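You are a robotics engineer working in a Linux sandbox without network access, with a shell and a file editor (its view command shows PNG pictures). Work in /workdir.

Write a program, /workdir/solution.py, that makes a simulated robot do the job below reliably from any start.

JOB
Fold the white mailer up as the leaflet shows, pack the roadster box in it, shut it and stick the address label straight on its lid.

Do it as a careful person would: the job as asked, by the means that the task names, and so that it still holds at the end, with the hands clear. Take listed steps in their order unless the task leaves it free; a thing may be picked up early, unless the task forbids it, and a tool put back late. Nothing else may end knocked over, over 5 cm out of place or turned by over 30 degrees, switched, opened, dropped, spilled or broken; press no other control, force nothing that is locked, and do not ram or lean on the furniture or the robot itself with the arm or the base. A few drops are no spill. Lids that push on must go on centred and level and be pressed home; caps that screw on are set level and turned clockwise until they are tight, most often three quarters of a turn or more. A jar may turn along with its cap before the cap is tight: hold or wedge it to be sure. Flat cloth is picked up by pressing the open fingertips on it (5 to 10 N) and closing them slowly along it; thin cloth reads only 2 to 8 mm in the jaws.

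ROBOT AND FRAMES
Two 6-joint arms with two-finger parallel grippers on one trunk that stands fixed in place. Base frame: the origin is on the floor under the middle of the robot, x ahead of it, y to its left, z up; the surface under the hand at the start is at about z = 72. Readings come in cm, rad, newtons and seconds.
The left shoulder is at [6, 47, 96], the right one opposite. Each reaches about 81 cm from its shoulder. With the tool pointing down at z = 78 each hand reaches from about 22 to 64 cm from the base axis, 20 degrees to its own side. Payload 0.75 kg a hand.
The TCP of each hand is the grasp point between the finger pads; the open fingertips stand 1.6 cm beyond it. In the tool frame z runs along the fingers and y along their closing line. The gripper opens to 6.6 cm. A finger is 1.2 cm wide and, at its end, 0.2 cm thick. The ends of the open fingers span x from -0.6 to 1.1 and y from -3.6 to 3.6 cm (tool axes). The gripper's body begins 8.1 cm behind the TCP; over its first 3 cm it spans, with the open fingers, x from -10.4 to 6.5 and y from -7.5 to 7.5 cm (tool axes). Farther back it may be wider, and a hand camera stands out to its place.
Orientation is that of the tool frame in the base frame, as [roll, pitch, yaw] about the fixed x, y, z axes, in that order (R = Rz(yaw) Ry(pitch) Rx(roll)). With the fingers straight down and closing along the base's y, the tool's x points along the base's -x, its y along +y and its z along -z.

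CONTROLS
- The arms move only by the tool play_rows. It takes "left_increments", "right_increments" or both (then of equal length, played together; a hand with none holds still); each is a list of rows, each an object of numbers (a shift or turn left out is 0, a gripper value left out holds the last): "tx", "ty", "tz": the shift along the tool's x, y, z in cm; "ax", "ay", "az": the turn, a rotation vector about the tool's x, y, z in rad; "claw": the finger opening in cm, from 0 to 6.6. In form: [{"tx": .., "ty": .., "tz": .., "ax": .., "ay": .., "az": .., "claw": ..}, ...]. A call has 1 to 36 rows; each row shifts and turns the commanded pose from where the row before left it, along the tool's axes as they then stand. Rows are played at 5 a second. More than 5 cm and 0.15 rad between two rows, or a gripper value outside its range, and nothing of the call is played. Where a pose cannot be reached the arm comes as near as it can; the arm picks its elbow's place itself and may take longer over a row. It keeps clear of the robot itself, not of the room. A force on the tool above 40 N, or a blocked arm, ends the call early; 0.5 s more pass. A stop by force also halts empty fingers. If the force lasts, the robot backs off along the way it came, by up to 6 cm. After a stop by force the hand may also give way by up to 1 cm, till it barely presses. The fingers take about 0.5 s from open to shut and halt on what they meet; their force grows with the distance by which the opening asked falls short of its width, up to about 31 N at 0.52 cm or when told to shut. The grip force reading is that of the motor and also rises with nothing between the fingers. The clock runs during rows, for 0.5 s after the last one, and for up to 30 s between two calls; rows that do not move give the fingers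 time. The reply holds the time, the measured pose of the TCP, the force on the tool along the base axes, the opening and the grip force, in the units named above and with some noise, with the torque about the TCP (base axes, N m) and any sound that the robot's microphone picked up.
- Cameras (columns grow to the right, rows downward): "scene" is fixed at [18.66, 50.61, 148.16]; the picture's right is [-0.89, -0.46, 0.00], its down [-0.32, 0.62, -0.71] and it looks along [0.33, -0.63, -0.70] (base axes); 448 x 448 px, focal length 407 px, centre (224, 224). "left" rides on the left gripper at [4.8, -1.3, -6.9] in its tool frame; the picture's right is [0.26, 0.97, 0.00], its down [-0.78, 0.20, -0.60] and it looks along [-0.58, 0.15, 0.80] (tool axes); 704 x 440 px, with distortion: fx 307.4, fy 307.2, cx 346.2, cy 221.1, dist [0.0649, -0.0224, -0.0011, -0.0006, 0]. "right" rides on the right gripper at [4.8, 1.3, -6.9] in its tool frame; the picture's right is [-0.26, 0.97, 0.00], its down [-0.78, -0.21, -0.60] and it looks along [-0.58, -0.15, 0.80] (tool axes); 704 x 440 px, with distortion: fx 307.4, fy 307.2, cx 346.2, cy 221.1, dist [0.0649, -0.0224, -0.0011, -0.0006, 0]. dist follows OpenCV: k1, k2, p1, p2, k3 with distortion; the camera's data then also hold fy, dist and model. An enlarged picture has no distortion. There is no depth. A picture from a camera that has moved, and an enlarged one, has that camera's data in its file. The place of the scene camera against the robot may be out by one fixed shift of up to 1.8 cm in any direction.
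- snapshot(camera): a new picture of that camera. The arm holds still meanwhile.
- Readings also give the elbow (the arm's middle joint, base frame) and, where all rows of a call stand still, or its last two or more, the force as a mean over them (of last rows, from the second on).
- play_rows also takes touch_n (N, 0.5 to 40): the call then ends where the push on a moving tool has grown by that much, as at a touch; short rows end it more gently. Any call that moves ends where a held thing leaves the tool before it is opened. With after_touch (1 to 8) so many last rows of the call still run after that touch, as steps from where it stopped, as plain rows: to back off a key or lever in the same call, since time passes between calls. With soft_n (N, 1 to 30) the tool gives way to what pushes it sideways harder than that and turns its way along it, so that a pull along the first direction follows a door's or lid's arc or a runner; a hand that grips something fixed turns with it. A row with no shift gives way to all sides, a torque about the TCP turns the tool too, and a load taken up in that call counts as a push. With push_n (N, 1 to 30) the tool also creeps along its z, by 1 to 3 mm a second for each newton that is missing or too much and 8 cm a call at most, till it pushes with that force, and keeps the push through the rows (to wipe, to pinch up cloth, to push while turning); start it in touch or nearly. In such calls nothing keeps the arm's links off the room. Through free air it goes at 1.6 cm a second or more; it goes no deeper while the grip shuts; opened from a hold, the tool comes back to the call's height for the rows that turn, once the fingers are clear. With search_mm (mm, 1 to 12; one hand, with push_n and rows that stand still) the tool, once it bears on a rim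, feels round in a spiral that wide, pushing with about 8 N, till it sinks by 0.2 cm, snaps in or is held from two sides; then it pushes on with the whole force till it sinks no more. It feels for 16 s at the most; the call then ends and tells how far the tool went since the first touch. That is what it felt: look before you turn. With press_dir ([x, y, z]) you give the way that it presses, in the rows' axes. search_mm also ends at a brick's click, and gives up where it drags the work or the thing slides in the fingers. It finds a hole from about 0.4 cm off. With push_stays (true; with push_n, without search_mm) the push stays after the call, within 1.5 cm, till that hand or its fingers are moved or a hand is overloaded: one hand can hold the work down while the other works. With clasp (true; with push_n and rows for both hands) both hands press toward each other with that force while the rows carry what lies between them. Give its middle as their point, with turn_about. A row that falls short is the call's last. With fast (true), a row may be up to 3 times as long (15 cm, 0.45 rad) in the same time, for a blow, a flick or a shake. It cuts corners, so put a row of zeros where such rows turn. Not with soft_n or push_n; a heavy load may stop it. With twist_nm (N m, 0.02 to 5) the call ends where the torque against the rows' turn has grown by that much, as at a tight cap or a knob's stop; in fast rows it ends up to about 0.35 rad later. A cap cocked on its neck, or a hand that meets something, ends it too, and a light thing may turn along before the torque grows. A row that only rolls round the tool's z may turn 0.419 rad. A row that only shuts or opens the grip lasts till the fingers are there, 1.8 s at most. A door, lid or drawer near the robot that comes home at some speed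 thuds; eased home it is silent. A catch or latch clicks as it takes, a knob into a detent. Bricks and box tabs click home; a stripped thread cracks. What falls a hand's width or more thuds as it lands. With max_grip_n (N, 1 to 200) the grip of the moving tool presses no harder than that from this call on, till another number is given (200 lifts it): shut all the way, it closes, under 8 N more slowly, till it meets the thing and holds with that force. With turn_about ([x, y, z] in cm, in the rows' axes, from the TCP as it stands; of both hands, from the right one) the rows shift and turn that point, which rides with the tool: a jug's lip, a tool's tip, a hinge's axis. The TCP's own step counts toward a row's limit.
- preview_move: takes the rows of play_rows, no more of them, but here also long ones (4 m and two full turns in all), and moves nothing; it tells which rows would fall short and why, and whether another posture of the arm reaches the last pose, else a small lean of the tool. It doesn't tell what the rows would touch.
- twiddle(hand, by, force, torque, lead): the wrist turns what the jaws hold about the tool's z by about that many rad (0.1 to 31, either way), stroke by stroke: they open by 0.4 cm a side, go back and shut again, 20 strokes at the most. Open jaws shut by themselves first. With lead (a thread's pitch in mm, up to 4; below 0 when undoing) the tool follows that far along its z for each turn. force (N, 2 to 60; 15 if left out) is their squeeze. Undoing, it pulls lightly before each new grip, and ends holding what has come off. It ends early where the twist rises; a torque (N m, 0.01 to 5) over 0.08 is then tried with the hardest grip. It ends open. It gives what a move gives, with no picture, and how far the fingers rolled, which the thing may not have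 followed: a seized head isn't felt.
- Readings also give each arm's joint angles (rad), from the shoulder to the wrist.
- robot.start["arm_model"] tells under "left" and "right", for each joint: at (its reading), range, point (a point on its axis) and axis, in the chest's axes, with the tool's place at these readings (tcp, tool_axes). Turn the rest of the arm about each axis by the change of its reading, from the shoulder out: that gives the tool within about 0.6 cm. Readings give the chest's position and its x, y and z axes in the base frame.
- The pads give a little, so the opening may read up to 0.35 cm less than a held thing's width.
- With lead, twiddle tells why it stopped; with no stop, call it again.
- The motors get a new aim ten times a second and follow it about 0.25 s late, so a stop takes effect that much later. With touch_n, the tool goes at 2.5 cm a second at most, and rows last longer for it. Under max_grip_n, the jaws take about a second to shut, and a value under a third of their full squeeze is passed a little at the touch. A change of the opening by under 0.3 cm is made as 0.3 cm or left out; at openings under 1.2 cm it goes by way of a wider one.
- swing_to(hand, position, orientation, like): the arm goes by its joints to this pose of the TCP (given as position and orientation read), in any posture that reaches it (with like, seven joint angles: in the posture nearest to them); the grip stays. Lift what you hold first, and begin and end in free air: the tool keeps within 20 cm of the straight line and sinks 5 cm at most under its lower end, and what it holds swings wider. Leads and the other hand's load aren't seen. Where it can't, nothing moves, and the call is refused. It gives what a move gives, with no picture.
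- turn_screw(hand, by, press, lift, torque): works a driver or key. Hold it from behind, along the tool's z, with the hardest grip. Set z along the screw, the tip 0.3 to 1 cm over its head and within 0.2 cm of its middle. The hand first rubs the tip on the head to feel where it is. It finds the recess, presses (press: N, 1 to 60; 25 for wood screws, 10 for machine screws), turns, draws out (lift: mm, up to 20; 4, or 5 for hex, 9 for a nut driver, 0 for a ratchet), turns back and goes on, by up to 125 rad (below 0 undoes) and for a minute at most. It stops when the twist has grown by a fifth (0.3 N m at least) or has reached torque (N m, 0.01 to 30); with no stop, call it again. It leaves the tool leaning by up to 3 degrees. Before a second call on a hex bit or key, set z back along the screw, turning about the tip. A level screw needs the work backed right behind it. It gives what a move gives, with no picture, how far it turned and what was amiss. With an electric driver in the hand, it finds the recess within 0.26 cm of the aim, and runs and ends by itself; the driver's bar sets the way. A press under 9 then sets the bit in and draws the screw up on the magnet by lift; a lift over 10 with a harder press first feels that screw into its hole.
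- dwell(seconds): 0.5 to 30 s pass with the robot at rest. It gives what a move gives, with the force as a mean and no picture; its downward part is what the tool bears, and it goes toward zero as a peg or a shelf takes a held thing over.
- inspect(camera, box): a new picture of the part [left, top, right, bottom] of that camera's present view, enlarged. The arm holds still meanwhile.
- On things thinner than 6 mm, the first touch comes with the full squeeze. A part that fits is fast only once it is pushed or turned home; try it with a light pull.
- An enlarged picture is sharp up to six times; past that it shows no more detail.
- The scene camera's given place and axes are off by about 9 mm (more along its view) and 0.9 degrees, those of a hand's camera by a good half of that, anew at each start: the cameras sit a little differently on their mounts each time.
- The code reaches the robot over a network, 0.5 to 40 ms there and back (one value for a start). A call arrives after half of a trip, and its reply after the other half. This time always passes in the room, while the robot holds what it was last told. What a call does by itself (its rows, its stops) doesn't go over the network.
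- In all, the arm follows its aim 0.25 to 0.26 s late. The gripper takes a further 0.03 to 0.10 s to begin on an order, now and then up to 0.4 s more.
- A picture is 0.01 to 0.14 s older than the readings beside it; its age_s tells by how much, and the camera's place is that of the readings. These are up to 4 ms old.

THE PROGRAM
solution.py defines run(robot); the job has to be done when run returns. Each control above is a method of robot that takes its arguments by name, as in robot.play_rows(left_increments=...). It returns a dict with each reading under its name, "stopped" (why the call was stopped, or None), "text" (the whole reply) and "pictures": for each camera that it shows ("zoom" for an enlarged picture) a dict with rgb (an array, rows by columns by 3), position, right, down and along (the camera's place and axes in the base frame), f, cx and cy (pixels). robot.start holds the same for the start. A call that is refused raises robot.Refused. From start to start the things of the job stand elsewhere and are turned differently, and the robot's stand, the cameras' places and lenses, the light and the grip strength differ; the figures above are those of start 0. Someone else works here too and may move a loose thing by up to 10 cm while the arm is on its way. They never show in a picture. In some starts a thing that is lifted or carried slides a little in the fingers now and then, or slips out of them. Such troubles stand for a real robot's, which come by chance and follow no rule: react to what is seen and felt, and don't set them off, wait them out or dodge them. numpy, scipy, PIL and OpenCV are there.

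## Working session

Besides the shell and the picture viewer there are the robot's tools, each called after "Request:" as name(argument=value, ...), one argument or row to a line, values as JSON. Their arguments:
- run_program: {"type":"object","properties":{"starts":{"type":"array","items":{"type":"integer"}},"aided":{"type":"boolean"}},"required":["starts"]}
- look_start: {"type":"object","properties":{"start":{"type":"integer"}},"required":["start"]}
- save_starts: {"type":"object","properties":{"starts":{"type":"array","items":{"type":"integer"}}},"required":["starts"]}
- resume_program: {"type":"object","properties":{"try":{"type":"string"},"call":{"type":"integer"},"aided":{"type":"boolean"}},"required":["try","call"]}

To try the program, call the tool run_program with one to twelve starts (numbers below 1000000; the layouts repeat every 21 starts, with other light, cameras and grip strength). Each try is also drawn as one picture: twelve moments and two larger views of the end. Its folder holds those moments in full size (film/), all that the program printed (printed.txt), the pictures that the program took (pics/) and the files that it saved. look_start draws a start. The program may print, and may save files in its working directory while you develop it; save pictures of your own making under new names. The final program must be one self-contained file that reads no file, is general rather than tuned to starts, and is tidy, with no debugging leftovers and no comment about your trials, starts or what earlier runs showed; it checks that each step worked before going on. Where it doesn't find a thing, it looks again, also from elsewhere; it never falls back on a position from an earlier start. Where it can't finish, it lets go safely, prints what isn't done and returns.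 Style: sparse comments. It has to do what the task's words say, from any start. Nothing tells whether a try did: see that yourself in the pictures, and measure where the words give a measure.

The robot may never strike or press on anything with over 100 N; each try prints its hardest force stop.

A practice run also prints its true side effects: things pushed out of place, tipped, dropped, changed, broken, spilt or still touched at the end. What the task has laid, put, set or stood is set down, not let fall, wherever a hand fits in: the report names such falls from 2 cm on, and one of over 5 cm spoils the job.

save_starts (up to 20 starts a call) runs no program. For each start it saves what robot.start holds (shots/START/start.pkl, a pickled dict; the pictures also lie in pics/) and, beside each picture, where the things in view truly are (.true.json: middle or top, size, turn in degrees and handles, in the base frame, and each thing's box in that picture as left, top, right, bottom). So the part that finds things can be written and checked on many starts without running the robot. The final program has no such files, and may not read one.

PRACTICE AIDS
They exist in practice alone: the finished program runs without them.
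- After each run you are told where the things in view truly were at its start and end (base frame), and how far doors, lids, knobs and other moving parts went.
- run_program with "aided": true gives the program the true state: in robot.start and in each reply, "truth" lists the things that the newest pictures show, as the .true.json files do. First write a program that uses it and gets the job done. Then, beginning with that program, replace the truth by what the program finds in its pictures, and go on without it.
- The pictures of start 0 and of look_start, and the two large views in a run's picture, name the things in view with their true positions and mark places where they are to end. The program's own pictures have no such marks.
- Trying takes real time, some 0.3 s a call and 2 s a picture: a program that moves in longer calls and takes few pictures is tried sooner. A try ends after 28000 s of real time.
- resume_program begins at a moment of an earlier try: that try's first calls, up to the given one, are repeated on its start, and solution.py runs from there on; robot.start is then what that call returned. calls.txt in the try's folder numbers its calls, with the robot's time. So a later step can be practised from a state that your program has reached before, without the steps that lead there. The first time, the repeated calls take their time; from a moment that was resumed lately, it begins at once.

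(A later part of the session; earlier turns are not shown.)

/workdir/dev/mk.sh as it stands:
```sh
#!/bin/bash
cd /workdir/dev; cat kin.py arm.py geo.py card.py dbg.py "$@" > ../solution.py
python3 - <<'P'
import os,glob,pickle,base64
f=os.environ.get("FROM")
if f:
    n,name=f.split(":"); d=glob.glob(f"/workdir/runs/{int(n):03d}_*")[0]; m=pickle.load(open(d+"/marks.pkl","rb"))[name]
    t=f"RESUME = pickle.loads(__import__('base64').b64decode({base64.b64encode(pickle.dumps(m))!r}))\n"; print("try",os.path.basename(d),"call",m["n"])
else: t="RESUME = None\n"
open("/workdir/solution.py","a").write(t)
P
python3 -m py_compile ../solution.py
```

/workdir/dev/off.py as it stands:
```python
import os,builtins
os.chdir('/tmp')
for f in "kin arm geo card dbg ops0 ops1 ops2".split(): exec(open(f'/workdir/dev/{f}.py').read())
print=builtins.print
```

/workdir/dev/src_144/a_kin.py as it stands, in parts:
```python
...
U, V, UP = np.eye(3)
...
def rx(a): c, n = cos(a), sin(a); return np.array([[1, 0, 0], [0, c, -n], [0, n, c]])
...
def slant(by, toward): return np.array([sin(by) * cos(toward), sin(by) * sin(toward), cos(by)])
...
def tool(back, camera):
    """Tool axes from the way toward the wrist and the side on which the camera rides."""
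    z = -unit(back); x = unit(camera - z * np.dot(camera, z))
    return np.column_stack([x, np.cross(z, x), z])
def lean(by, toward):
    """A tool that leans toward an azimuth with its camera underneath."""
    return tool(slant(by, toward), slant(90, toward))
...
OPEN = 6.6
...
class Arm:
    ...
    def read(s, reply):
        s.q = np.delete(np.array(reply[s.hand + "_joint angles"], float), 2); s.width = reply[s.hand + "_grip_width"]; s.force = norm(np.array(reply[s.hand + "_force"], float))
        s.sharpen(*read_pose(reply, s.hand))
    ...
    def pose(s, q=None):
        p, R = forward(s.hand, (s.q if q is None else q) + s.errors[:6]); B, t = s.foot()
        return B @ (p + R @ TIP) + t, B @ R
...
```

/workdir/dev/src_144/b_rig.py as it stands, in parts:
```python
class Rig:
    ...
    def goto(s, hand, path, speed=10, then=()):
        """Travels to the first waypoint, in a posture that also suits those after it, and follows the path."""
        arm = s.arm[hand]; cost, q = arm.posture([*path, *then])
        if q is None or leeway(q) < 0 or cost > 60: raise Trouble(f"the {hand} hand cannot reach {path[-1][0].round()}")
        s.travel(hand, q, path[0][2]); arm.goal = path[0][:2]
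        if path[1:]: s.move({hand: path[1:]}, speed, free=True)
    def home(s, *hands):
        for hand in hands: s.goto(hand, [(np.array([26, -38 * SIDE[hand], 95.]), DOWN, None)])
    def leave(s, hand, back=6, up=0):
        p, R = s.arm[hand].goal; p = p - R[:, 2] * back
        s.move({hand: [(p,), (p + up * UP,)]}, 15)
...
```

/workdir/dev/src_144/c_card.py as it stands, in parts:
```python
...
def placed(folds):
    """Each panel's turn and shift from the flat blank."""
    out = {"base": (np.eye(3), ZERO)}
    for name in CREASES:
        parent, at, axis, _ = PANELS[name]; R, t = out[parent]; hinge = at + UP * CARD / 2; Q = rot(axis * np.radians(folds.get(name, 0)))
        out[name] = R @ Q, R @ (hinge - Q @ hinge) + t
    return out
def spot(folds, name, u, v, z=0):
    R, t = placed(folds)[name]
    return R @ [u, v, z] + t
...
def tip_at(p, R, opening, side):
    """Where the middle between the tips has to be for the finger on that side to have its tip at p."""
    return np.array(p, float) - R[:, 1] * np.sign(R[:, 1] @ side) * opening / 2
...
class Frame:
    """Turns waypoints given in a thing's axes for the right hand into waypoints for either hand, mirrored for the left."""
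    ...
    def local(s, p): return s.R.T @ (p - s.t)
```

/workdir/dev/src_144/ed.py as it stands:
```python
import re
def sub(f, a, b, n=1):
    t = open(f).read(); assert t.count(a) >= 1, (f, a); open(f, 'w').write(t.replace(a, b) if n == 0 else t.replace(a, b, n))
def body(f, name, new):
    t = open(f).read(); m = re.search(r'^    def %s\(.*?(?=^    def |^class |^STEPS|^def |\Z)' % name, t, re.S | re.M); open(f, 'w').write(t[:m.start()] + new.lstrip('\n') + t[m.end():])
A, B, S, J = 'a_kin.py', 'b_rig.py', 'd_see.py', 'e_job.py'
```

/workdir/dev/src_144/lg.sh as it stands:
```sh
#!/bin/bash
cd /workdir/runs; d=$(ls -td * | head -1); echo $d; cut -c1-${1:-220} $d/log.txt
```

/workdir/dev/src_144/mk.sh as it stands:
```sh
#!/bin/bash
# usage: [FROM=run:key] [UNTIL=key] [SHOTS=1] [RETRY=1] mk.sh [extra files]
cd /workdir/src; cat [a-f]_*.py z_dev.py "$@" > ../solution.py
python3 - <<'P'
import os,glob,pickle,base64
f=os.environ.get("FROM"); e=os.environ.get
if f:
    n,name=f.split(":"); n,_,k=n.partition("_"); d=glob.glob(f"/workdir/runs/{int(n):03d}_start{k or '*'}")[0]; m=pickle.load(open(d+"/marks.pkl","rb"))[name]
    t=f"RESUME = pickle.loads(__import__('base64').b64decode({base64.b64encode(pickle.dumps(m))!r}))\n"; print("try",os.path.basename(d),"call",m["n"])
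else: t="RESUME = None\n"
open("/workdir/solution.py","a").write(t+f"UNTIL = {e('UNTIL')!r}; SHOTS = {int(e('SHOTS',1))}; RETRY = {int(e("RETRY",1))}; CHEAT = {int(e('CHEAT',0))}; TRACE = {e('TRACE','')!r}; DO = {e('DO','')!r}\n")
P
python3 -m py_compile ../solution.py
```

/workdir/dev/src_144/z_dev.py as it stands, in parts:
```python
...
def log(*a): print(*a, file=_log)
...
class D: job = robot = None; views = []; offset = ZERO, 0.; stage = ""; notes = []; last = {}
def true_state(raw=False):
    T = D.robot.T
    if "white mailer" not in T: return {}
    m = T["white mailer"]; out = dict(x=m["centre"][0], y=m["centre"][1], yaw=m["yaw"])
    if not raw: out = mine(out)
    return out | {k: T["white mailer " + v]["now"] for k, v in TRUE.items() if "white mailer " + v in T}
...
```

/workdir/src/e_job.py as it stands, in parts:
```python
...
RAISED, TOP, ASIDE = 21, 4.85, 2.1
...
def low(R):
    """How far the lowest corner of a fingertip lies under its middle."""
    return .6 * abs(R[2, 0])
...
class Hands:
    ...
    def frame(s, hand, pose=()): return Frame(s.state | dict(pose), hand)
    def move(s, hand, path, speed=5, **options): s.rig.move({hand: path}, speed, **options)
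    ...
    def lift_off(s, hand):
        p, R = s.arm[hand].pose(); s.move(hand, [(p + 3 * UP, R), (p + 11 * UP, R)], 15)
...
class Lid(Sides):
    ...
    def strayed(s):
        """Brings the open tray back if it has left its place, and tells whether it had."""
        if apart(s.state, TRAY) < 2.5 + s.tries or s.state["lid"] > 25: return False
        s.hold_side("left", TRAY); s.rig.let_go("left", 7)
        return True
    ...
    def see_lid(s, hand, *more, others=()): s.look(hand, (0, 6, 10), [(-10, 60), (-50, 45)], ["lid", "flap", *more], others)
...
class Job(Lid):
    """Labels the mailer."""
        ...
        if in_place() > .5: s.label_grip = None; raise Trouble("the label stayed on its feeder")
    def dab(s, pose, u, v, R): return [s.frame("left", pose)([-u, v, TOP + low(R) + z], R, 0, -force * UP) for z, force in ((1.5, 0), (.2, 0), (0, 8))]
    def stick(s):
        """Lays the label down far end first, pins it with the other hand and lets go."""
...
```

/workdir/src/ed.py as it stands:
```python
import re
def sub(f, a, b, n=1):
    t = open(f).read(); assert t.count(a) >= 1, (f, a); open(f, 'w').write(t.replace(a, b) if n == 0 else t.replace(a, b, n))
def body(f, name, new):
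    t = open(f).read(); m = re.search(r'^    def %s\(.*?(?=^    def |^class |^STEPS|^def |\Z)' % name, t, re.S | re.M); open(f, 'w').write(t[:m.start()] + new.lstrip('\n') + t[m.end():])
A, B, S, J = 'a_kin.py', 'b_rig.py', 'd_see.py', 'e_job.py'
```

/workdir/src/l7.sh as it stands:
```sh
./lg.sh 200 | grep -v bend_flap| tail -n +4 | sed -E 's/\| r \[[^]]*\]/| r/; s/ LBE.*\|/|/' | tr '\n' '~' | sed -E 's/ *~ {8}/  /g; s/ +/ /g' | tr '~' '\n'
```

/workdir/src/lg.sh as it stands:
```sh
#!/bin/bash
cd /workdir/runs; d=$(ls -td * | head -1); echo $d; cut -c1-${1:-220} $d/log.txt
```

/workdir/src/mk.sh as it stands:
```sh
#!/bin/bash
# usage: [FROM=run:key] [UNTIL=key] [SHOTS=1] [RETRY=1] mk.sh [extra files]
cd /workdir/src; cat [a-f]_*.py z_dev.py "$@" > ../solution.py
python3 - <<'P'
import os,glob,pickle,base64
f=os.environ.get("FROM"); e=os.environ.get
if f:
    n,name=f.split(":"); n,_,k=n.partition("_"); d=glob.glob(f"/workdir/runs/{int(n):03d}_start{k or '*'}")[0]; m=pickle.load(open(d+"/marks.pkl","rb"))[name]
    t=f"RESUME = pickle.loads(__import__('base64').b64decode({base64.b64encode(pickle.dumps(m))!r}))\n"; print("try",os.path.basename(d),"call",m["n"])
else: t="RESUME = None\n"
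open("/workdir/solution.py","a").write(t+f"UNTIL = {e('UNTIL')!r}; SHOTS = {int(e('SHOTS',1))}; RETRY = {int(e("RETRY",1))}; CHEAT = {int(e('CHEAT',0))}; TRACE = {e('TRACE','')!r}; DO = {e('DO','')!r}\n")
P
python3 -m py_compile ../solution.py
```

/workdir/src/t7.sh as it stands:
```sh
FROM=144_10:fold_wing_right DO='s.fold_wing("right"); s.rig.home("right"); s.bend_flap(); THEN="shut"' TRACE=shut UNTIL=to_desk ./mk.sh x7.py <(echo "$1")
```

```bash
cd /workdir/src; bash l7.sh
```

```text
 fit 721 r2.4 0.38 x=35.4+0.12 y=0.8+0.01 yaw=-87-1.2| lid=-4 flap=49
 728 shut r [4.7 5.5 2. ] e[0.2 -0.1 -0.8] w0.0 x=35.2 y=0.9 lid=-3 flap=48 
 733 shut l [-1.9 5.5 18. ] e[0.1 -0. -0.1] w4.2 | r e[-0.1 -0. 0.1] w0.0 yaw=-89 flap=50 r=2.68 n=-0.34 d=12.36 tilt=0 edge=[ 2.7 17.92]
 734 shut l [-2.1 3.1 17.1] e[-0.1 0.1 0.2] w4.2 | r e[-0.1 -0. 0.2] w0.0 lid=10 flap=51 r=2.38 n=-0.24 d=12.05 tilt=0 edge=[-0.01 17.03]
 735 shut l [-2. 0.4 14.9] e[0. 0.1 0.4] w4.2 | r e[-0.1 0. 0.2] w0.0 lid=24 flap=67 r=2.27 n=-0.08 d=11.44 tilt=0 edge=[-3.02 14.28]
 736 shut l [-2. -1.2 12.4] e[0. -0. 0.4] w3.6 | r e[-0.1 -0. 0.3] w0.0 x=35.6 yaw=-88 lid=36 flap=85 r=2.29 n=-0.07 d=10.84 tilt=0 edge=[-4.47 10.96]
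 737 shut l [-1.9 -2.2 9.5] e[0.1 -0.5 -0.6] w3.4 | r e[-0.1 0. 0.3] w0.0 yaw=-89 lid=52 flap=107 r=2.24 n=-0.10 d=10.05 tilt=0 edge=[-4.47 7.24]
 738 shut l [-1.9 -2.3 8. ] e[0.1 -0.4 -0.6] w3.4 | r e[-0.1 0. 0.3] w0.0 lid=62 flap=115 r=2.23 n=-0.04 d=9.67 tilt=0 edge=[-4.12 5.56] 7.600932012934677
 739 shut l [-1.8 -2.1 7. ] e[0.2 0.1 -0.3] w3.8 | r e[-0. -0.1 0.3] w0.0 yaw=-90 B=91 lid=65 flap=121 r=2.84 n=-0.05 d=9.30 tilt=0 edge=[-3.75 5.03] 7.730432821631789
 740 shut l [-1.7 -2.1 6.1] e[0.3 0. -0.2] w4.4 | r e[-0. -0.1 0.2] w0.0 lid=70 flap=118 r=2.94 n=-0.13 d=9.51 tilt=0 edge=[-3.92 4.13] 7.238431895117887
 741 shut l [-1.7 -1.8 5.4] e[0.3 0.3 -0.1] w5.0 | r e[0. -0.2 0.1] w0.0 lid=73 r=3.17 n=-0.02 d=9.36 tilt=0 edge=[-3.86 3.6 ] 6.820036856141168
 742 shut l [-1.7 -2.4 5.9] e[0. -0.2 -0.1] w5.5 | r e[0.2 -0.3 -0.3] w0.0 lid=76 flap=101 
 743 shut l [-1.7 -2.6 5.3] e[0.1 -0.2 0.6] w5.5 | r e[0.2 -0.4 -0.4] w0.0 x=35.4 lid=84 flap=95 
 fit 754 r2.4 0.43 x=35.3+0.13 y=1.2+0.08 yaw=-90-1.2 flap=94-23| lid=83 flap=72
STOPPED shut:1266 < attempt:1111 SystemError('failed')
 l tip [ 5.47 -0.34 24.9 ] err [-0.08 0.1 -0.05] w 6.61
 r tip [39.48 -8.61 22.79] err [ 0.04 -0.03 -0.21] w 0.0
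 [755] stop: y=1.2
```

```bash
cd /workdir/src; cat > /tmp/e.py <<'E'
exec(open('ed.py').read())
sub(J, '''    def dab(s, pose, u, v, R): return [s.frame("left", pose)([-u, v, TOP + low(R) + z], R, 0, -force * UP) for z, force in ((1.5, 0), (.2, 0), (0, 8))]
''', '')
body(J, 'shut', '''
    def dab(s, pose, u, v, R, force=8):
        """The left hand's waypoints for pressing on the shut lid."""
        return [s.frame("left", pose)([-u, v, TOP + low(R) + z], R, 0, -down * UP) for z, down in ((1.5, 0), (.2, 0), (0, force))]
    def tuck(s, stop):
        """Lowers the lid while the front finger curls the flap in behind the front wall; the right hand backs the tray."""
        m = s.frame("left"); arm = s.arm["left"]
        def axes(lid): return placed(s.state | dict(lid=lid))["lid"]
        def at(lid, flap, inward=0, down=0, wider=0, out=0):
            by = np.interp(lid, [-8, 15, 25, 60], [24, 14, 14, 22]); R = tool(slant(by, -90), U); across = rx(by)[:, 1]; Q, t = axes(lid)
            tip = spot(s.state | dict(lid=lid, flap=flap), "flap", -2, 23.4); opening = min(5, (t - tip) @ Q[:, 2] / (Q[:, 2] @ across)) + wider
            push = Q @ [0, -inward, down]; shove = max(0, push[1] + .3 * push[2]) * np.array([-.17, 1, 0])
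            return m(tip + across * opening / 2 - out * R[:, 2], R, opening, push + shove * U), (*stop, None, m.R @ -shove)
        lid, flap = s.state["lid"], s.state["flap"]; steps = (0, 62, 2, 0, 1.2), (20, 78, 5, 1, .8), (32, 96, 7, 2, .3), (42, 111, 7.5, 3); inward = 7.5
        path = [at(lid, flap, 0, 0, 1.5)] + [at(max(min(lid + 10, 52), a), *more) for a, *more in steps]
        s.rig.goto("left", [at(lid, flap - 12, 0, 0, 1.5, 2)[0]], then=[own for own, _ in path + [at(77, 112)]])
        for pair in path: s.both("left", [pair])
        for lid, flap, down in ((52, 118, 3), (61, 119, 3), (68, 118, 3), (73, 114, 4)):
            short = m.R.T @ (arm.pose()[0] - arm.goal[0]) - m.R.T @ (s.arm["right"].pose()[0] - stop[0]) * V
            inward = np.clip(inward + 2 * short @ axes(lid)[0][:, 1], 4, 12); s.both("left", [at(lid, flap, inward, down)])
    def press_home(s, stop):
        """Opens the fingers and presses the lid down with the rear one."""
        m = s.frame("left"); arm = s.arm["left"]; hinge = np.array([0, 5.26, 4.95])
        u, v, z = m.local(tip_at(*arm.pose(), arm.width, -m.R[:, 1])) - hinge; now = np.degrees(np.arctan2(-v, z)); far = np.hypot(v, z)
        def at(lid, by, opening, down, least=5.5):
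            R = tool(slant(by, -90), U); Q = rx(lid)
            return m(tip_at(Q @ [u, 0, max(far, least)] + hinge, R, opening, V), R, opening, -down * Q[:, 1]), stop
        s.both("left", [at(now, 12, min(OPEN, arm.claw + .6), 5, 0), at(now + 1, 6, OPEN, 6)], 2)
        s.both("left", [at(84, 6, OPEN, 9), at(90, 6, OPEN, 14), at(90, 6, OPEN, 22)], 3, wait=3)
    def shut(s):
        s.see_lid("left", others=[dict(lid=0, flap=50), dict(lid=50, flap=44), dict(lid=91.4, flap=88)])
        if s.state["lid"] > 88 - s.tries: return True
        if s.strayed(): return False
        if s.state["lid"] > 70:
            dab = s.dab({}, 0, -3.5, lean(35, 0), 18); p, R, *_ = dab[0]
            s.rig.goto("left", [(p + 6 * UP, R, 0)], then=dab); s.move("left", dab, 4, wait=3); s.lift_off("left")
        else:
            m = s.frame("right"); R = lean(55, 30); p = np.array([4.5, 5.65, 2.8])
            s.rig.home("left"); s.rig.goto("right", [m(p + [3, 4, 5], R, 0), m(p + 1.5 * V, R), m(p, R)], 8); stop = s.arm["right"].goal
            s.tuck(stop); s.press_home(stop); s.rig.leave("left", 4, 3); s.rig.leave("right", 6, 4); s.rig.home("right")
        s.state.update(lid=91, flap=88)
''')
E
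python3 /tmp/e.py; cat > x7.py <<'E'
DX = DZ = 0
_both = Job.both
def both(s, *a, **k):
    _both(s, *a, **k); arm = s.arm["left"]
    if D.stage == "shut":
        T = true_state(); p, R = arm.pose(); tip = Frame(T, "left").local(tip_at(p, R, arm.width, s.frame("left").R[:, 1])); Q, t = placed(T)["flap"]; q = Q.T @ (tip - t)
        log(f"        r={q[1] - 20.22:.2f} n={q[2]:.2f} edge={spot(T, 'flap', 0, 24.3)[1:].round(1)}")
Job.both = both
_tuck = Job.tuck
def tuck(s, stop):
    s.arm["left"].errors[6:9] += [DX, 0, DZ]; _tuck(s, stop)
Job.tuck = tuck
E
sed -i 's/TRACE=shut/TRACE=tuck,press_home,shut/' t7.sh; python3 - <<'E'
exec(open('/workdir/src/off.py').read())
print(placed(dict(back=90,lid=60))["lid"][0][:,2], -rx(60)[:,1])
E
bash t7.sh "DX=.4; DZ=.4"
```

```text
[ 0.   -0.5  -0.87] [-0.   -0.5  -0.87]
try 144_start10 call 692
```

Request:
resume_program(
  try="144_start10",
  call=692,
  aided=true,
)

```text
start 10: the program ran to its end; ended at 1072 s after 62 calls; force stops 0; side effects: none; picture: runs/150_start10/film.png
truly, at the start (base frame, cm): white mailer middle [42.3, -16.0, 72.1], turned -102.0 degrees; roadster box middle [48.9, 16.5, 73.7], turned -46.0 degrees; white mailer inside top [42.7, -16.1, 72.3], turned -102.0 degrees; address label middle [53.9, -44.5, 79.5], turned -69.0 degrees; white mailer left front ear middle [37.1, -3.9, 72.1], turned to -0.0 degrees (shut 90.0, open 0.0); white mailer left wall top middle [45.1, -2.3, 72.1], turned to 0.0 degrees (shut 90.0, open 0.0); white mailer left outer wall middle [44.5, -5.0, 72.1], turned to -0.0 degrees (shut 90.0, open 0.0); white mailer left inner wall middle [45.6, 0.3, 72.1], turned to 0.0 degrees (shut 90.0, open 0.0); white mailer front wall middle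 [34.8, -14.5, 72.1], turned to 0.0 degrees (shut 90.0, open 0.0); white mailer right inner wall middle [39.0, -32.3, 72.1], turned to 0.0 degrees (shut 90.0, open 0.0); white mailer right wall top middle [39.5, -29.7, 72.1], turned to 0.0 degrees (shut 90.0, open 0.0); white mailer right outer wall middle [40.0, -27.0, 72.1], turned to -0.0 degrees (shut 90.0, open 0.0); white mailer left back ear middle [51.8, -7.0, 72.1], turned to 0.0 degrees (shut 90.0, open 0.0); white mailer right back ear middle [47.5, -28.0, 72.1], turned to 0.0 degrees (shut 90.0, open 0.0); white mailer right front ear middle [32.8, -25.0, 72.1], turned to -0.0 degrees (shut 90.0, open 0.0); white mailer back wall middle [49.8, -17.5, 72.1], turned to -0.0 degrees (shut 90.0, open 0.0)
truly, at the end (base frame, cm): white mailer middle [33.1, 2.1, 72.1], turned -90.0 degrees; roadster box middle [33.1, 2.2, 74.0], turned -91.0 degrees; white mailer inside top [33.5, 2.1, 72.3], turned -90.0 degrees; address label middle [53.9, -44.5, 79.5], turned -69.0 degrees; white mailer left wall top middle [33.0, 10.6, 77.0], turned to 82.3 degrees (shut 90.0, open 0.0); white mailer lid middle [33.2, 2.1, 76.7], turned to 91.4 degrees (shut 90.0, open 0.0); white mailer left lid wing middle [33.1, 9.8, 75.0], turned to 89.7 degrees (shut 90.0, open 0.0); white mailer left inner wall middle [33.0, 10.2, 74.7], turned to 96.8 degrees (shut 90.0, open 0.0); white mailer left outer wall middle [33.0, 10.9, 74.6], turned to 89.5 degrees (shut 90.0, open 0.0); white mailer back wall middle [38.3, 2.1, 74.6], turned to 91.2 degrees (shut 90.0, open 0.0); white mailer front wall middle [27.8, 2.0, 74.5], turned to 89.2 degrees (shut 90.0, open 0.0); white mailer tuck flap middle [28.1, 2.0, 74.4], turned to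 88.0 degrees (shut 90.0, open 0.0); white mailer right wall top middle [33.2, -6.5, 77.0], turned to 80.5 degrees (shut 90.0, open 0.0); white mailer right lid wing middle [33.2, -5.7, 75.0], turned to 88.9 degrees (shut 90.0, open 0.0); white mailer right inner wall middle [33.2, -6.1, 74.7], turned to 98.6 degrees (shut 90.0, open 0.0); white mailer right outer wall middle [33.2, -6.8, 74.6], turned to 89.5 degrees (shut 90.0, open 0.0)
truly, parts that move: white mailer left front ear turns from 90 (shut) to 0 (open) degrees: -0 at the start, -0 to -0 on the way, -0 at the end; white mailer left wall top turns from 90 (shut) to 0 (open) degrees: 0 at the start, 0 to 82.3 on the way, 82.3 at the end; white mailer left outer wall turns from 90 (shut) to 0 (open) degrees: -0 at the start, -0 to 89.5 on the way, 89.5 at the end; white mailer left inner wall turns from 90 (shut) to 0 (open) degrees: 0 at the start, 0 to 96.8 on the way, 96.8 at the end; white mailer front wall turns from 90 (shut) to 0 (open) degrees: 0 at the start, 0 to 89.7 on the way, 89.2 at the end; white mailer right inner wall turns from 90 (shut) to 0 (open) degrees: 0 at the start, 0 to 98.6 on the way, 98.6 at the end; white mailer right wall top turns from 90 (shut) to 0 (open) degrees: 0 at the start, 0 to 80.5 on the way, 80.5 at the end; white mailer right outer wall turns from 90 (shut) to 0 (open) degrees: -0 at the start, -0 to 89.5 on the way, 89.5 at the end
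```

```bash
cd /workdir/src; bash l7.sh
```

```text
 fit 721 r2.4 0.37 x=35.3+0.11 y=0.8+0.03 yaw=-87-1.3| lid=-5 flap=49
 728 shut r [4.7 5.5 2. ] e[0.2 -0.1 -0.8] w0.0 y=0.9 lid=-4 flap=48 
 733 tuck l [-2. 5.6 18.3] e[-0. -0. 0.1] w4.2 | r e[-0.1 -0. 0.1] w0.0 x=35.0 yaw=-89 lid=-2 flap=54 r=2.65 n=-0.89 edge=[ 2.4 17.7]
 734 tuck l [-2.1 3.2 17.1] e[-0.1 0.1 0.1] w4.2 | r e[-0.1 -0. 0.1] w0.0 lid=12 r=1.97 n=-0.77 edge=[-0.6 16.6]
 735 tuck l [-1.9 0.3 14.9] e[0.1 0. 0.4] w3.9 | r e[-0.1 -0. 0.2] w0.0 lid=26 flap=68 r=1.70 n=-0.43 edge=[-3.5 13.8]
 736 tuck l [-2. -1.2 12.6] e[0. -0.1 0.6] w3.7 | r e[-0.1 -0. 0.2] w0.0 x=35.4 yaw=-87 lid=40 flap=80 r=1.62 n=-0.22 edge=[-5. 10.7]
 737 tuck l [-1.9 -2.2 9.4] e[0.1 -0.6 -0.6] w3.5 | r e[-0.1 0. 0.2] w0.0 yaw=-89 lid=56 flap=100 r=1.57 n=0.22 edge=[-5.1 6.7]
 738 tuck l [-1.8 -2.4 7.8] e[0.2 -0.5 -0.7] w3.5 | r e[-0.1 0. 0.3] w0.0 x=35.6 lid=66 flap=107 r=1.65 n=0.29 edge=[-4.7 4.9]
 739 tuck l [-1.8 -2.3 6.5] e[0.2 -0.3 -0.7] w3.9 | r e[-0. -0. 0.3] w0.0 yaw=-90 B=91 lid=74 flap=110 r=1.73 n=0.37 edge=[-4.5 3.4]
 740 tuck l [-1.8 -2. 5.9] e[0.2 -0. -0.3] w4.6 | r e[0.1 -0.2 0.2] w0.0 lid=78 flap=112 r=1.83 n=0.41 edge=[-4.1 2.7]
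 741 tuck l [-1.8 -1.6 5.8] e[0.2 0.3 0.3] w5.0 | r e[0.1 -0.2 0.1] w0.0 flap=116 r=1.94 n=0.46 edge=[-3.8 2.7]
 742 press_home l [-1.8 -3.4 6. ] e[0.1 -0.3 -0.5] w6.4 | r e[0.2 -0.5 -0.4] w0.0 x=34.3 flap=98 r=0.94 n=-0.46 edge=[-5.1 2.6]
 743 press_home l [-1.7 -3.7 5. ] e[0.2 -0.2 0.4] w6.6 | r e[0.2 -0.5 -0.5] w0.0 lid=92 flap=88 r=-0.22 n=-0.62 edge=[-5.1 0.4]
 fit 753 r2.4 0.43 x=33.9+0.76 y=1.2-0.14 yaw=-90-0.5 flap=88-23| lid=89 flap=65
== to_desk @753 sim 1070 real 148 cpu 6
 label u 46.60 v 20.80 z 7.50 yaw 21 lid 91 flap 88
== end @754 sim 1070 real 150 cpu 6
```

```bash
cd /workdir/src; bash t7.sh "DX=-.45; DZ=-.3"
```

```text
try 144_start10 call 692
```

Request:
resume_program(
  try="144_start10",
  call=692,
  aided=true,
)

```text
start 10: the program ran to its end; ended at 1072 s after 64 calls; force stops 0; side effects: none; picture: runs/151_start10/film.png
truly, at the start (base frame, cm): white mailer middle [42.3, -16.0, 72.1], turned -102.0 degrees; roadster box middle [48.9, 16.5, 73.7], turned -46.0 degrees; white mailer inside top [42.7, -16.1, 72.3], turned -102.0 degrees; address label middle [53.9, -44.5, 79.5], turned -69.0 degrees; white mailer left front ear middle [37.1, -3.9, 72.1], turned to -0.0 degrees (shut 90.0, open 0.0); white mailer left wall top middle [45.1, -2.3, 72.1], turned to 0.0 degrees (shut 90.0, open 0.0); white mailer left outer wall middle [44.5, -5.0, 72.1], turned to -0.0 degrees (shut 90.0, open 0.0); white mailer left inner wall middle [45.6, 0.3, 72.1], turned to 0.0 degrees (shut 90.0, open 0.0); white mailer front wall middle [34.8, -14.5, 72.1], turned to 0.0 degrees (shut 90.0, open 0.0); white mailer right inner wall middle [39.0, -32.3, 72.1], turned to 0.0 degrees (shut 90.0, open 0.0); white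 mailer right wall top middle [39.5, -29.7, 72.1], turned to 0.0 degrees (shut 90.0, open 0.0); white mailer right outer wall middle [40.0, -27.0, 72.1], turned to -0.0 degrees (shut 90.0, open 0.0); white mailer left back ear middle [51.8, -7.0, 72.1], turned to 0.0 degrees (shut 90.0, open 0.0); white mailer right back ear middle [47.5, -28.0, 72.1], turned to 0.0 degrees (shut 90.0, open 0.0); white mailer right front ear middle [32.8, -25.0, 72.1], turned to -0.0 degrees (shut 90.0, open 0.0); white mailer back wall middle [49.8, -17.5, 72.1], turned to -0.0 degrees (shut 90.0, open 0.0)
truly, at the end (base frame, cm): white mailer middle [33.2, 2.2, 72.1], turned -89.0 degrees; roadster box middle [33.3, 2.2, 74.0], turned -91.0 degrees; white mailer inside top [33.6, 2.2, 72.3], turned -89.0 degrees; address label middle [53.9, -44.5, 79.5], turned -69.0 degrees; white mailer left wall top middle [33.1, 10.7, 77.0], turned to 82.3 degrees (shut 90.0, open 0.0); white mailer lid middle [33.2, 2.2, 76.7], turned to 91.0 degrees (shut 90.0, open 0.0); white mailer left lid wing middle [33.1, 9.9, 75.0], turned to 89.7 degrees (shut 90.0, open 0.0); white mailer left inner wall middle [33.1, 10.4, 74.7], turned to 96.8 degrees (shut 90.0, open 0.0); white mailer left outer wall middle [33.1, 11.1, 74.6], turned to 89.5 degrees (shut 90.0, open 0.0); white mailer back wall middle [38.4, 2.3, 74.6], turned to 91.6 degrees (shut 90.0, open 0.0); white mailer front wall middle [27.9, 2.2, 74.5], turned to 88.9 degrees (shut 90.0, open 0.0); white mailer tuck flap middle [28.2, 2.2, 74.4], turned to 88.5 degrees (shut 90.0, open 0.0); white mailer right wall top middle [33.3, -6.3, 77.0], turned to 80.5 degrees (shut 90.0, open 0.0); white mailer right lid wing middle [33.2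, -5.5, 75.0], turned to 90.9 degrees (shut 90.0, open 0.0); white mailer right inner wall middle [33.3, -5.9, 74.7], turned to 98.6 degrees (shut 90.0, open 0.0); white mailer right outer wall middle [33.3, -6.6, 74.6], turned to 89.5 degrees (shut 90.0, open 0.0)
truly, parts that move: white mailer left front ear turns from 90 (shut) to 0 (open) degrees: -0 at the start, -0 to -0 on the way, -0 at the end; white mailer left wall top turns from 90 (shut) to 0 (open) degrees: 0 at the start, 0 to 82.3 on the way, 82.3 at the end; white mailer left outer wall turns from 90 (shut) to 0 (open) degrees: -0 at the start, -0 to 89.5 on the way, 89.5 at the end; white mailer left inner wall turns from 90 (shut) to 0 (open) degrees: 0 at the start, 0 to 96.8 on the way, 96.8 at the end; white mailer front wall turns from 90 (shut) to 0 (open) degrees: 0 at the start, 0 to 89.7 on the way, 88.9 at the end; white mailer right inner wall turns from 90 (shut) to 0 (open) degrees: 0 at the start, 0 to 98.6 on the way, 98.6 at the end; white mailer right wall top turns from 90 (shut) to 0 (open) degrees: 0 at the start, 0 to 80.5 on the way, 80.5 at the end; white mailer right outer wall turns from 90 (shut) to 0 (open) degrees: -0 at the start, -0 to 89.5 on the way, 89.5 at the end
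```

```bash
cd /workdir/src; bash l7.sh
```

```text
 fit 721 r2.4 0.37 x=35.3+0.10 y=0.8+0.05 yaw=-87-1.3| lid=-5 flap=48
 728 shut r [4.7 5.5 2. ] e[0.2 -0.2 -0.8] w0.0 y=0.9 yaw=-89 lid=-4 flap=48 
 733 tuck l [-2. 5.7 18.1] e[0. -0. -0.1] w4.2 | r e[-0.1 0. 0.2] w0.0 x=35.0 r=2.84 n=-0.18 edge=[ 3.2 18.1]
 734 tuck l [-2.1 3.1 17.1] e[-0.1 -0.1 0.1] w4.2 | r e[-0.1 0. 0.2] w0.0 lid=7 flap=51 r=2.87 n=0.25 edge=[ 0.6 17.3]
 735 tuck l [-1.9 0.3 14.7] e[0.1 -0. 0.2] w4.2 | r e[-0.1 0. 0.2] w0.0 lid=21 flap=71 r=2.87 n=0.21 edge=[-2.6 14.4]
 736 tuck l [-2. -1.1 12.6] e[0. -0. 0.5] w3.9 | r e[-0.1 0. 0.2] w0.0 x=35.4 yaw=-88 lid=33 flap=87 r=2.94 n=-0.04 edge=[-4. 11.5]
 737 tuck l [-2. -2.1 9.6] e[-0. -0.5 -0.5] w3.6 | r e[-0.1 -0. 0.3] w0.0 lid=49 flap=114 r=2.72 n=-0.42 edge=[-3.8 7.6]
 738 tuck l [-1.9 -1.8 8.2] e[0.1 0.1 -0.4] w3.5 | r e[-0.1 -0.1 0.3] w0.0 lid=50 flap=128 r=3.70 n=-0.51 edge=[-3. 7.2]
 739 tuck l [-1.8 -1.8 7.2] e[0.2 0.3 -0. ] w3.9 | r e[-0. -0.2 0.3] w0.0 B=92 lid=55 flap=130 r=4.03 n=-0.54 edge=[-3. 6.5]
 740 tuck l [-1.7 -1.5 6.2] e[0.3 0.5 -0. ] w4.5 | r e[0. -0.4 0.1] w0.0 x=35.2 yaw=-89 lid=59 flap=132 r=4.58 n=-0.47 edge=[-3. 5.9]
 741 tuck l [-1.7 -1.6 5.6] e[0.3 0.4 0.1] w4.9 | r e[0. -0.4 -0.1] w0.0 lid=64 flap=129 r=4.41 n=-0.51 edge=[-3.2 5.1]
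 742 press_home l [-1.7 -3.4 6. ] e[0. -0.1 -0.3] w6.6 | r e[0.1 -0.4 -0.3] w0.0 x=34.4 yaw=-90 lid=68 flap=102 r=3.05 n=-0.70 edge=[-5.1 4.5]
 743 press_home l [-1.5 -3.8 4.4] e[0.2 -0.3 -0.2] w6.6 | r e[0.1 -0.5 -0.4] w0.0 lid=91 flap=88 r=0.41 n=-0.78 edge=[-5.1 0.4]
 fit 755 r2.4 0.44 x=34.0-0.31 y=1.3+0.25 yaw=-89-1.5| lid=89 flap=87
== to_desk @755 sim 1071 real 134 cpu 4
 label u 47.05 v 19.88 z 7.50 yaw 20 lid 91 flap 88
== end @756 sim 1071 real 135 cpu 4
```

```bash
cd /workdir/src; cat > /tmp/e.py <<'E'
exec(open('ed.py').read())
sub(J, 'for lid, flap, down in ((52, 118, 3), (61, 119, 3), (68, 118, 3), (73, 114, 4)):', 'for lid, flap, *more in ((52, 118, 3), (61, 118, 3, -.3), (68, 117, 4, -.6), (74, 113, 5, -.7)):')
sub(J, 's.both("left", [at(lid, flap, inward, down)])', 's.both("left", [at(lid, flap, inward, *more)])')
E
python3 /tmp/e.py; bash t7.sh "DX=-.45; DZ=-.3"
```

```text
try 144_start10 call 692
```

Request:
resume_program(
  try="144_start10",
  call=692,
  aided=true,
)

```text
start 10: the program ran to its end; ended at 1071 s after 64 calls; force stops 0; side effects: none; picture: runs/152_start10/film.png
truly, at the start (base frame, cm): white mailer middle [42.3, -16.0, 72.1], turned -102.0 degrees; roadster box middle [48.9, 16.5, 73.7], turned -46.0 degrees; white mailer inside top [42.7, -16.1, 72.3], turned -102.0 degrees; address label middle [53.9, -44.5, 79.5], turned -69.0 degrees; white mailer left front ear middle [37.1, -3.9, 72.1], turned to -0.0 degrees (shut 90.0, open 0.0); white mailer left wall top middle [45.1, -2.3, 72.1], turned to 0.0 degrees (shut 90.0, open 0.0); white mailer left outer wall middle [44.5, -5.0, 72.1], turned to -0.0 degrees (shut 90.0, open 0.0); white mailer left inner wall middle [45.6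, 0.3, 72.1], turned to 0.0 degrees (shut 90.0, open 0.0); white mailer front wall middle [34.8, -14.5, 72.1], turned to 0.0 degrees (shut 90.0, open 0.0); white mailer right inner wall middle [39.0, -32.3, 72.1], turned to 0.0 degrees (shut 90.0, open 0.0); white mailer right wall top middle [39.5, -29.7, 72.1], turned to 0.0 degrees (shut 90.0, open 0.0); white mailer right outer wall middle [40.0, -27.0, 72.1], turned to -0.0 degrees (shut 90.0, open 0.0); white mailer left back ear middle [51.8, -7.0, 72.1], turned to 0.0 degrees (shut 90.0, open 0.0); white mailer right back ear middle [47.5, -28.0, 72.1], turned to 0.0 degrees (shut 90.0, open 0.0); white mailer right front ear middle [32.8, -25.0, 72.1], turned to -0.0 degrees (shut 90.0, open 0.0); white mailer back wall middle [49.8, -17.5, 72.1], turned to -0.0 degrees (shut 90.0, open 0.0)
truly, at the end (base frame, cm): white mailer middle [33.9, 2.2, 72.1], turned -90.0 degrees; roadster box middle [33.9, 2.2, 74.0], turned -92.0 degrees; white mailer inside top [34.3, 2.2, 72.3], turned -90.0 degrees; address label middle [53.9, -44.5, 79.5], turned -69.0 degrees; white mailer left wall top middle [33.9, 10.7, 77.0], turned to 82.3 degrees (shut 90.0, open 0.0); white mailer lid middle [33.9, 2.2, 76.7], turned to 91.1 degrees (shut 90.0, open 0.0); white mailer left lid wing middle [33.9, 9.9, 75.0], turned to 89.7 degrees (shut 90.0, open 0.0); white mailer left inner wall middle [33.9, 10.3, 74.7], turned to 96.8 degrees (shut 90.0, open 0.0); white mailer left outer wall middle [33.9, 11.0, 74.6], turned to 89.5 degrees (shut 90.0, open 0.0); white mailer back wall middle [39.1, 2.2, 74.6], turned to 91.5 degrees (shut 90.0, open 0.0); white mailer front wall middle [28.6, 2.2, 74.5], turned to 89.0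 degrees (shut 90.0, open 0.0); white mailer tuck flap middle [28.9, 2.2, 74.4], turned to 88.4 degrees (shut 90.0, open 0.0); white mailer right wall top middle [33.9, -6.3, 77.0], turned to 80.5 degrees (shut 90.0, open 0.0); white mailer right lid wing middle [33.9, -5.5, 75.0], turned to 89.4 degrees (shut 90.0, open 0.0); white mailer right inner wall middle [33.9, -6.0, 74.7], turned to 98.5 degrees (shut 90.0, open 0.0); white mailer right outer wall middle [33.9, -6.7, 74.6], turned to 89.5 degrees (shut 90.0, open 0.0)
truly, parts that move: white mailer left front ear turns from 90 (shut) to 0 (open) degrees: -0 at the start, -0 to -0 on the way, -0 at the end; white mailer left wall top turns from 90 (shut) to 0 (open) degrees: 0 at the start, 0 to 82.3 on the way, 82.3 at the end; white mailer left outer wall turns from 90 (shut) to 0 (open) degrees: -0 at the start, -0 to 89.5 on the way, 89.5 at the end; white mailer left inner wall turns from 90 (shut) to 0 (open) degrees: 0 at the start, 0 to 96.8 on the way, 96.8 at the end; white mailer front wall turns from 90 (shut) to 0 (open) degrees: 0 at the start, 0 to 89.7 on the way, 89 at the end; white mailer right inner wall turns from 90 (shut) to 0 (open) degrees: 0 at the start, 0 to 98.6 on the way, 98.5 at the end; white mailer right wall top turns from 90 (shut) to 0 (open) degrees: 0 at the start, 0 to 80.5 on the way, 80.5 at the end; white mailer right outer wall turns from 90 (shut) to 0 (open) degrees: -0 at the start, -0 to 89.5 on the way, 89.5 at the end
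```

```bash
cd /workdir/src; bash l7.sh | tail -n 11; bash t7.sh "DX=.4; DZ=.4"
```

```text
 737 tuck l [-1.9 -2.1 9.5] e[0.1 -0.5 -0.6] w3.4 | r e[-0. -0.1 0.2] w0.0 lid=49 flap=115 r=2.79 n=-0.39 edge=[-3.7 7.7]
 738 tuck l [-1.8 -1.9 8.3] e[0.2 -0. -0.3] w3.5 | r e[-0. -0.1 0.2] w0.0 lid=51 flap=126 r=3.56 n=-0.53 edge=[-3.1 7.1]
 739 tuck l [-1.8 -1.9 7.2] e[0.2 0.3 -0. ] w3.5 | r e[-0. -0.2 0.2] w0.0 B=91 lid=58 flap=132 r=3.53 n=-0.60 edge=[-2.9 6.1]
 740 tuck l [-1.8 -1.9 6.2] e[0.2 0.4 0. ] w3.9 | r e[0. -0.3 0. ] w0.0 yaw=-90 lid=65 r=3.62 n=-0.55 edge=[-3. 5.1]
 741 tuck l [-1.8 -2.1 5.3] e[0.2 0.2 0.1] w4.1 | r e[0.1 -0.3 -0.1] w0.0 lid=74 flap=134 r=2.94 n=-0.70 edge=[-2.8 3.8]
 742 press_home l [-1.7 -3.5 5.2] e[0.2 -0. -0.4] w6.6 | r e[0.2 -0.4 -0.4] w0.0 x=35.1 lid=80 flap=98 r=1.53 n=-1.30 edge=[-5.1 2.3]
 743 press_home l [-1.5 -3.7 4.4] e[0.3 -0.1 -0.3] w6.6 | r e[0.2 -0.4 -0.5] w0.0 y=1.0 lid=91 flap=88 r=0.44 n=-1.27 edge=[-5.1 0.4]
 fit 755 r2.4 0.43 x=34.7-0.36 y=1.3+0.17 yaw=-90-1.4| lid=89 flap=87
== to_desk @755 sim 1070 real 128 cpu 5
 label u 46.70 v 20.00 z 7.50 yaw 21 lid 91 flap 88
== end @756 sim 1070 real 130 cpu 5
try 144_start10 call 692
```

Request:
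resume_program(
  try="144_start10",
  call=692,
  aided=true,
)

```text
start 10: the program ran to its end; ended at 1073 s after 62 calls; force stops 0; side effects: none; picture: runs/153_start10/film.png
truly, at the start (base frame, cm): white mailer middle [42.3, -16.0, 72.1], turned -102.0 degrees; roadster box middle [48.9, 16.5, 73.7], turned -46.0 degrees; white mailer inside top [42.7, -16.1, 72.3], turned -102.0 degrees; address label middle [53.9, -44.5, 79.5], turned -69.0 degrees; white mailer left front ear middle [37.1, -3.9, 72.1], turned to -0.0 degrees (shut 90.0, open 0.0); white mailer left wall top middle [45.1, -2.3, 72.1], turned to 0.0 degrees (shut 90.0, open 0.0); white mailer left outer wall middle [44.5, -5.0, 72.1], turned to -0.0 degrees (shut 90.0, open 0.0); white mailer left inner wall middle [45.6, 0.3, 72.1], turned to 0.0 degrees (shut 90.0, open 0.0); white mailer front wall middle [34.8, -14.5, 72.1], turned to 0.0 degrees (shut 90.0, open 0.0); white mailer right inner wall middle [39.0, -32.3, 72.1], turned to 0.0 degrees (shut 90.0, open 0.0); white mailer right wall top middle [39.5, -29.7, 72.1], turned to 0.0 degrees (shut 90.0, open 0.0); white mailer right outer wall middle [40.0, -27.0, 72.1], turned to -0.0 degrees (shut 90.0, open 0.0); white mailer left back ear middle [51.8, -7.0, 72.1], turned to 0.0 degrees (shut 90.0, open 0.0); white mailer right back ear middle [47.5, -28.0, 72.1], turned to 0.0 degrees (shut 90.0, open 0.0); white mailer right front ear middle [32.8, -25.0, 72.1], turned to -0.0 degrees (shut 90.0, open 0.0); white mailer back wall middle [49.8, -17.5, 72.1], turned to -0.0 degrees (shut 90.0, open 0.0)
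truly, at the end (base frame, cm): white mailer middle [34.2, 2.0, 72.1], turned -91.0 degrees; roadster box middle [34.2, 2.1, 74.0], turned -92.0 degrees; white mailer inside top [34.6, 2.0, 72.3], turned -91.0 degrees; address label middle [53.9, -44.5, 79.5], turned -69.0 degrees; white mailer left wall top middle [34.3, 10.5, 77.0], turned to 82.3 degrees (shut 90.0, open 0.0); white mailer lid middle [34.3, 2.0, 76.7], turned to 91.3 degrees (shut 90.0, open 0.0); white mailer left lid wing middle [34.3, 9.7, 75.0], turned to 89.7 degrees (shut 90.0, open 0.0); white mailer left inner wall middle [34.3, 10.1, 74.7], turned to 96.8 degrees (shut 90.0, open 0.0); white mailer left outer wall middle [34.3, 10.8, 74.6], turned to 89.5 degrees (shut 90.0, open 0.0); white mailer front wall middle [28.9, 2.0, 74.5], turned to 89.2 degrees (shut 90.0, open 0.0); white mailer tuck flap middle [29.2, 2.0, 74.4], turned to 88.1 degrees (shut 90.0, open 0.0); white mailer back wall middle [39.4, 1.9, 74.6], turned to 91.3 degrees (shut 90.0, open 0.0); white mailer right wall top middle [34.1, -6.6, 77.0], turned to 80.5 degrees (shut 90.0, open 0.0); white mailer right lid wing middle [34.1, -5.7, 75.0], turned to 89.4 degrees (shut 90.0, open 0.0); white mailer right inner wall middle [34.1, -6.2, 74.7], turned to 98.6 degrees (shut 90.0, open 0.0); white mailer right outer wall middle [34.1, -6.9, 74.6], turned to 89.5 degrees (shut 90.0, open 0.0)
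truly, parts that move: white mailer left front ear turns from 90 (shut) to 0 (open) degrees: -0 at the start, -0 to -0 on the way, -0 at the end; white mailer left wall top turns from 90 (shut) to 0 (open) degrees: 0 at the start, 0 to 82.3 on the way, 82.3 at the end; white mailer left outer wall turns from 90 (shut) to 0 (open) degrees: -0 at the start, -0 to 89.5 on the way, 89.5 at the end; white mailer left inner wall turns from 90 (shut) to 0 (open) degrees: 0 at the start, 0 to 96.8 on the way, 96.8 at the end; white mailer front wall turns from 90 (shut) to 0 (open) degrees: 0 at the start, 0 to 89.7 on the way, 89.2 at the end; white mailer right inner wall turns from 90 (shut) to 0 (open) degrees: 0 at the start, 0 to 98.6 on the way, 98.6 at the end; white mailer right wall top turns from 90 (shut) to 0 (open) degrees: 0 at the start, 0 to 80.5 on the way, 80.5 at the end; white mailer right outer wall turns from 90 (shut) to 0 (open) degrees: -0 at the start, -0 to 89.5 on the way, 89.5 at the end
```

```bash
cd /workdir/src; bash l7.sh | tail -n 11
```

```text
 737 tuck l [-1.8 -2.2 9.3] e[0.2 -0.6 -0.8] w3.5 | r e[0. 0.1 0.2] w0.0 x=35.8 yaw=-89 lid=58 flap=100 r=1.59 n=0.08 edge=[-5.1 6.5]
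 738 tuck l [-1.8 -2.3 7.9] e[0.2 -0.4 -0.6] w3.5 | r e[0. 0. 0.3] w0.0 yaw=-90 lid=66 flap=107 r=1.65 n=0.32 edge=[-4.8 4.9]
 739 tuck l [-1.8 -2.4 6.9] e[0.2 -0.1 -0.3] w3.5 | r e[0. 0. 0.2] w0.0 lid=72 flap=109 r=1.69 n=0.36 edge=[-4.5 3.8]
 740 tuck l [-1.7 -2.4 6. ] e[0.3 -0.1 -0.1] w3.9 | r e[0.1 -0. 0.2] w0.0 yaw=-91 lid=79 flap=106 r=1.54 n=0.38 edge=[-4.5 2.7]
 741 tuck l [-1.8 -2. 5.9] e[0.2 0.3 0.7] w4.3 | r e[0.1 -0. 0.2] w0.0 flap=111 r=1.67 n=0.44 edge=[-4.1 2.6]
 742 press_home l [-1.8 -3.6 5.8] e[0.1 -0.3 -0.5] w6.6 | r e[0.2 -0.3 -0.3] w0.0 x=35.3 B=91 lid=84 flap=95 r=0.41 n=-1.48 edge=[-5.1 1.8]
 743 press_home l [-1.6 -3.7 5. ] e[0.2 -0.1 0.4] w6.6 | r e[0.1 -0.3 -0.3] w0.0 lid=92 flap=88 r=-0.21 n=-1.54 edge=[-5.1 0.4]
 fit 753 r2.4 0.43 x=35.0+0.74 y=1.1-0.12 yaw=-91-0.6 lid=91-3 flap=88-18| lid=88 flap=70
== to_desk @753 sim 1070 real 138 cpu 7
 label u 46.15 v 20.51 z 7.50 yaw 22 lid 91 flap 88
== end @754 sim 1070 real 141 cpu 7
```

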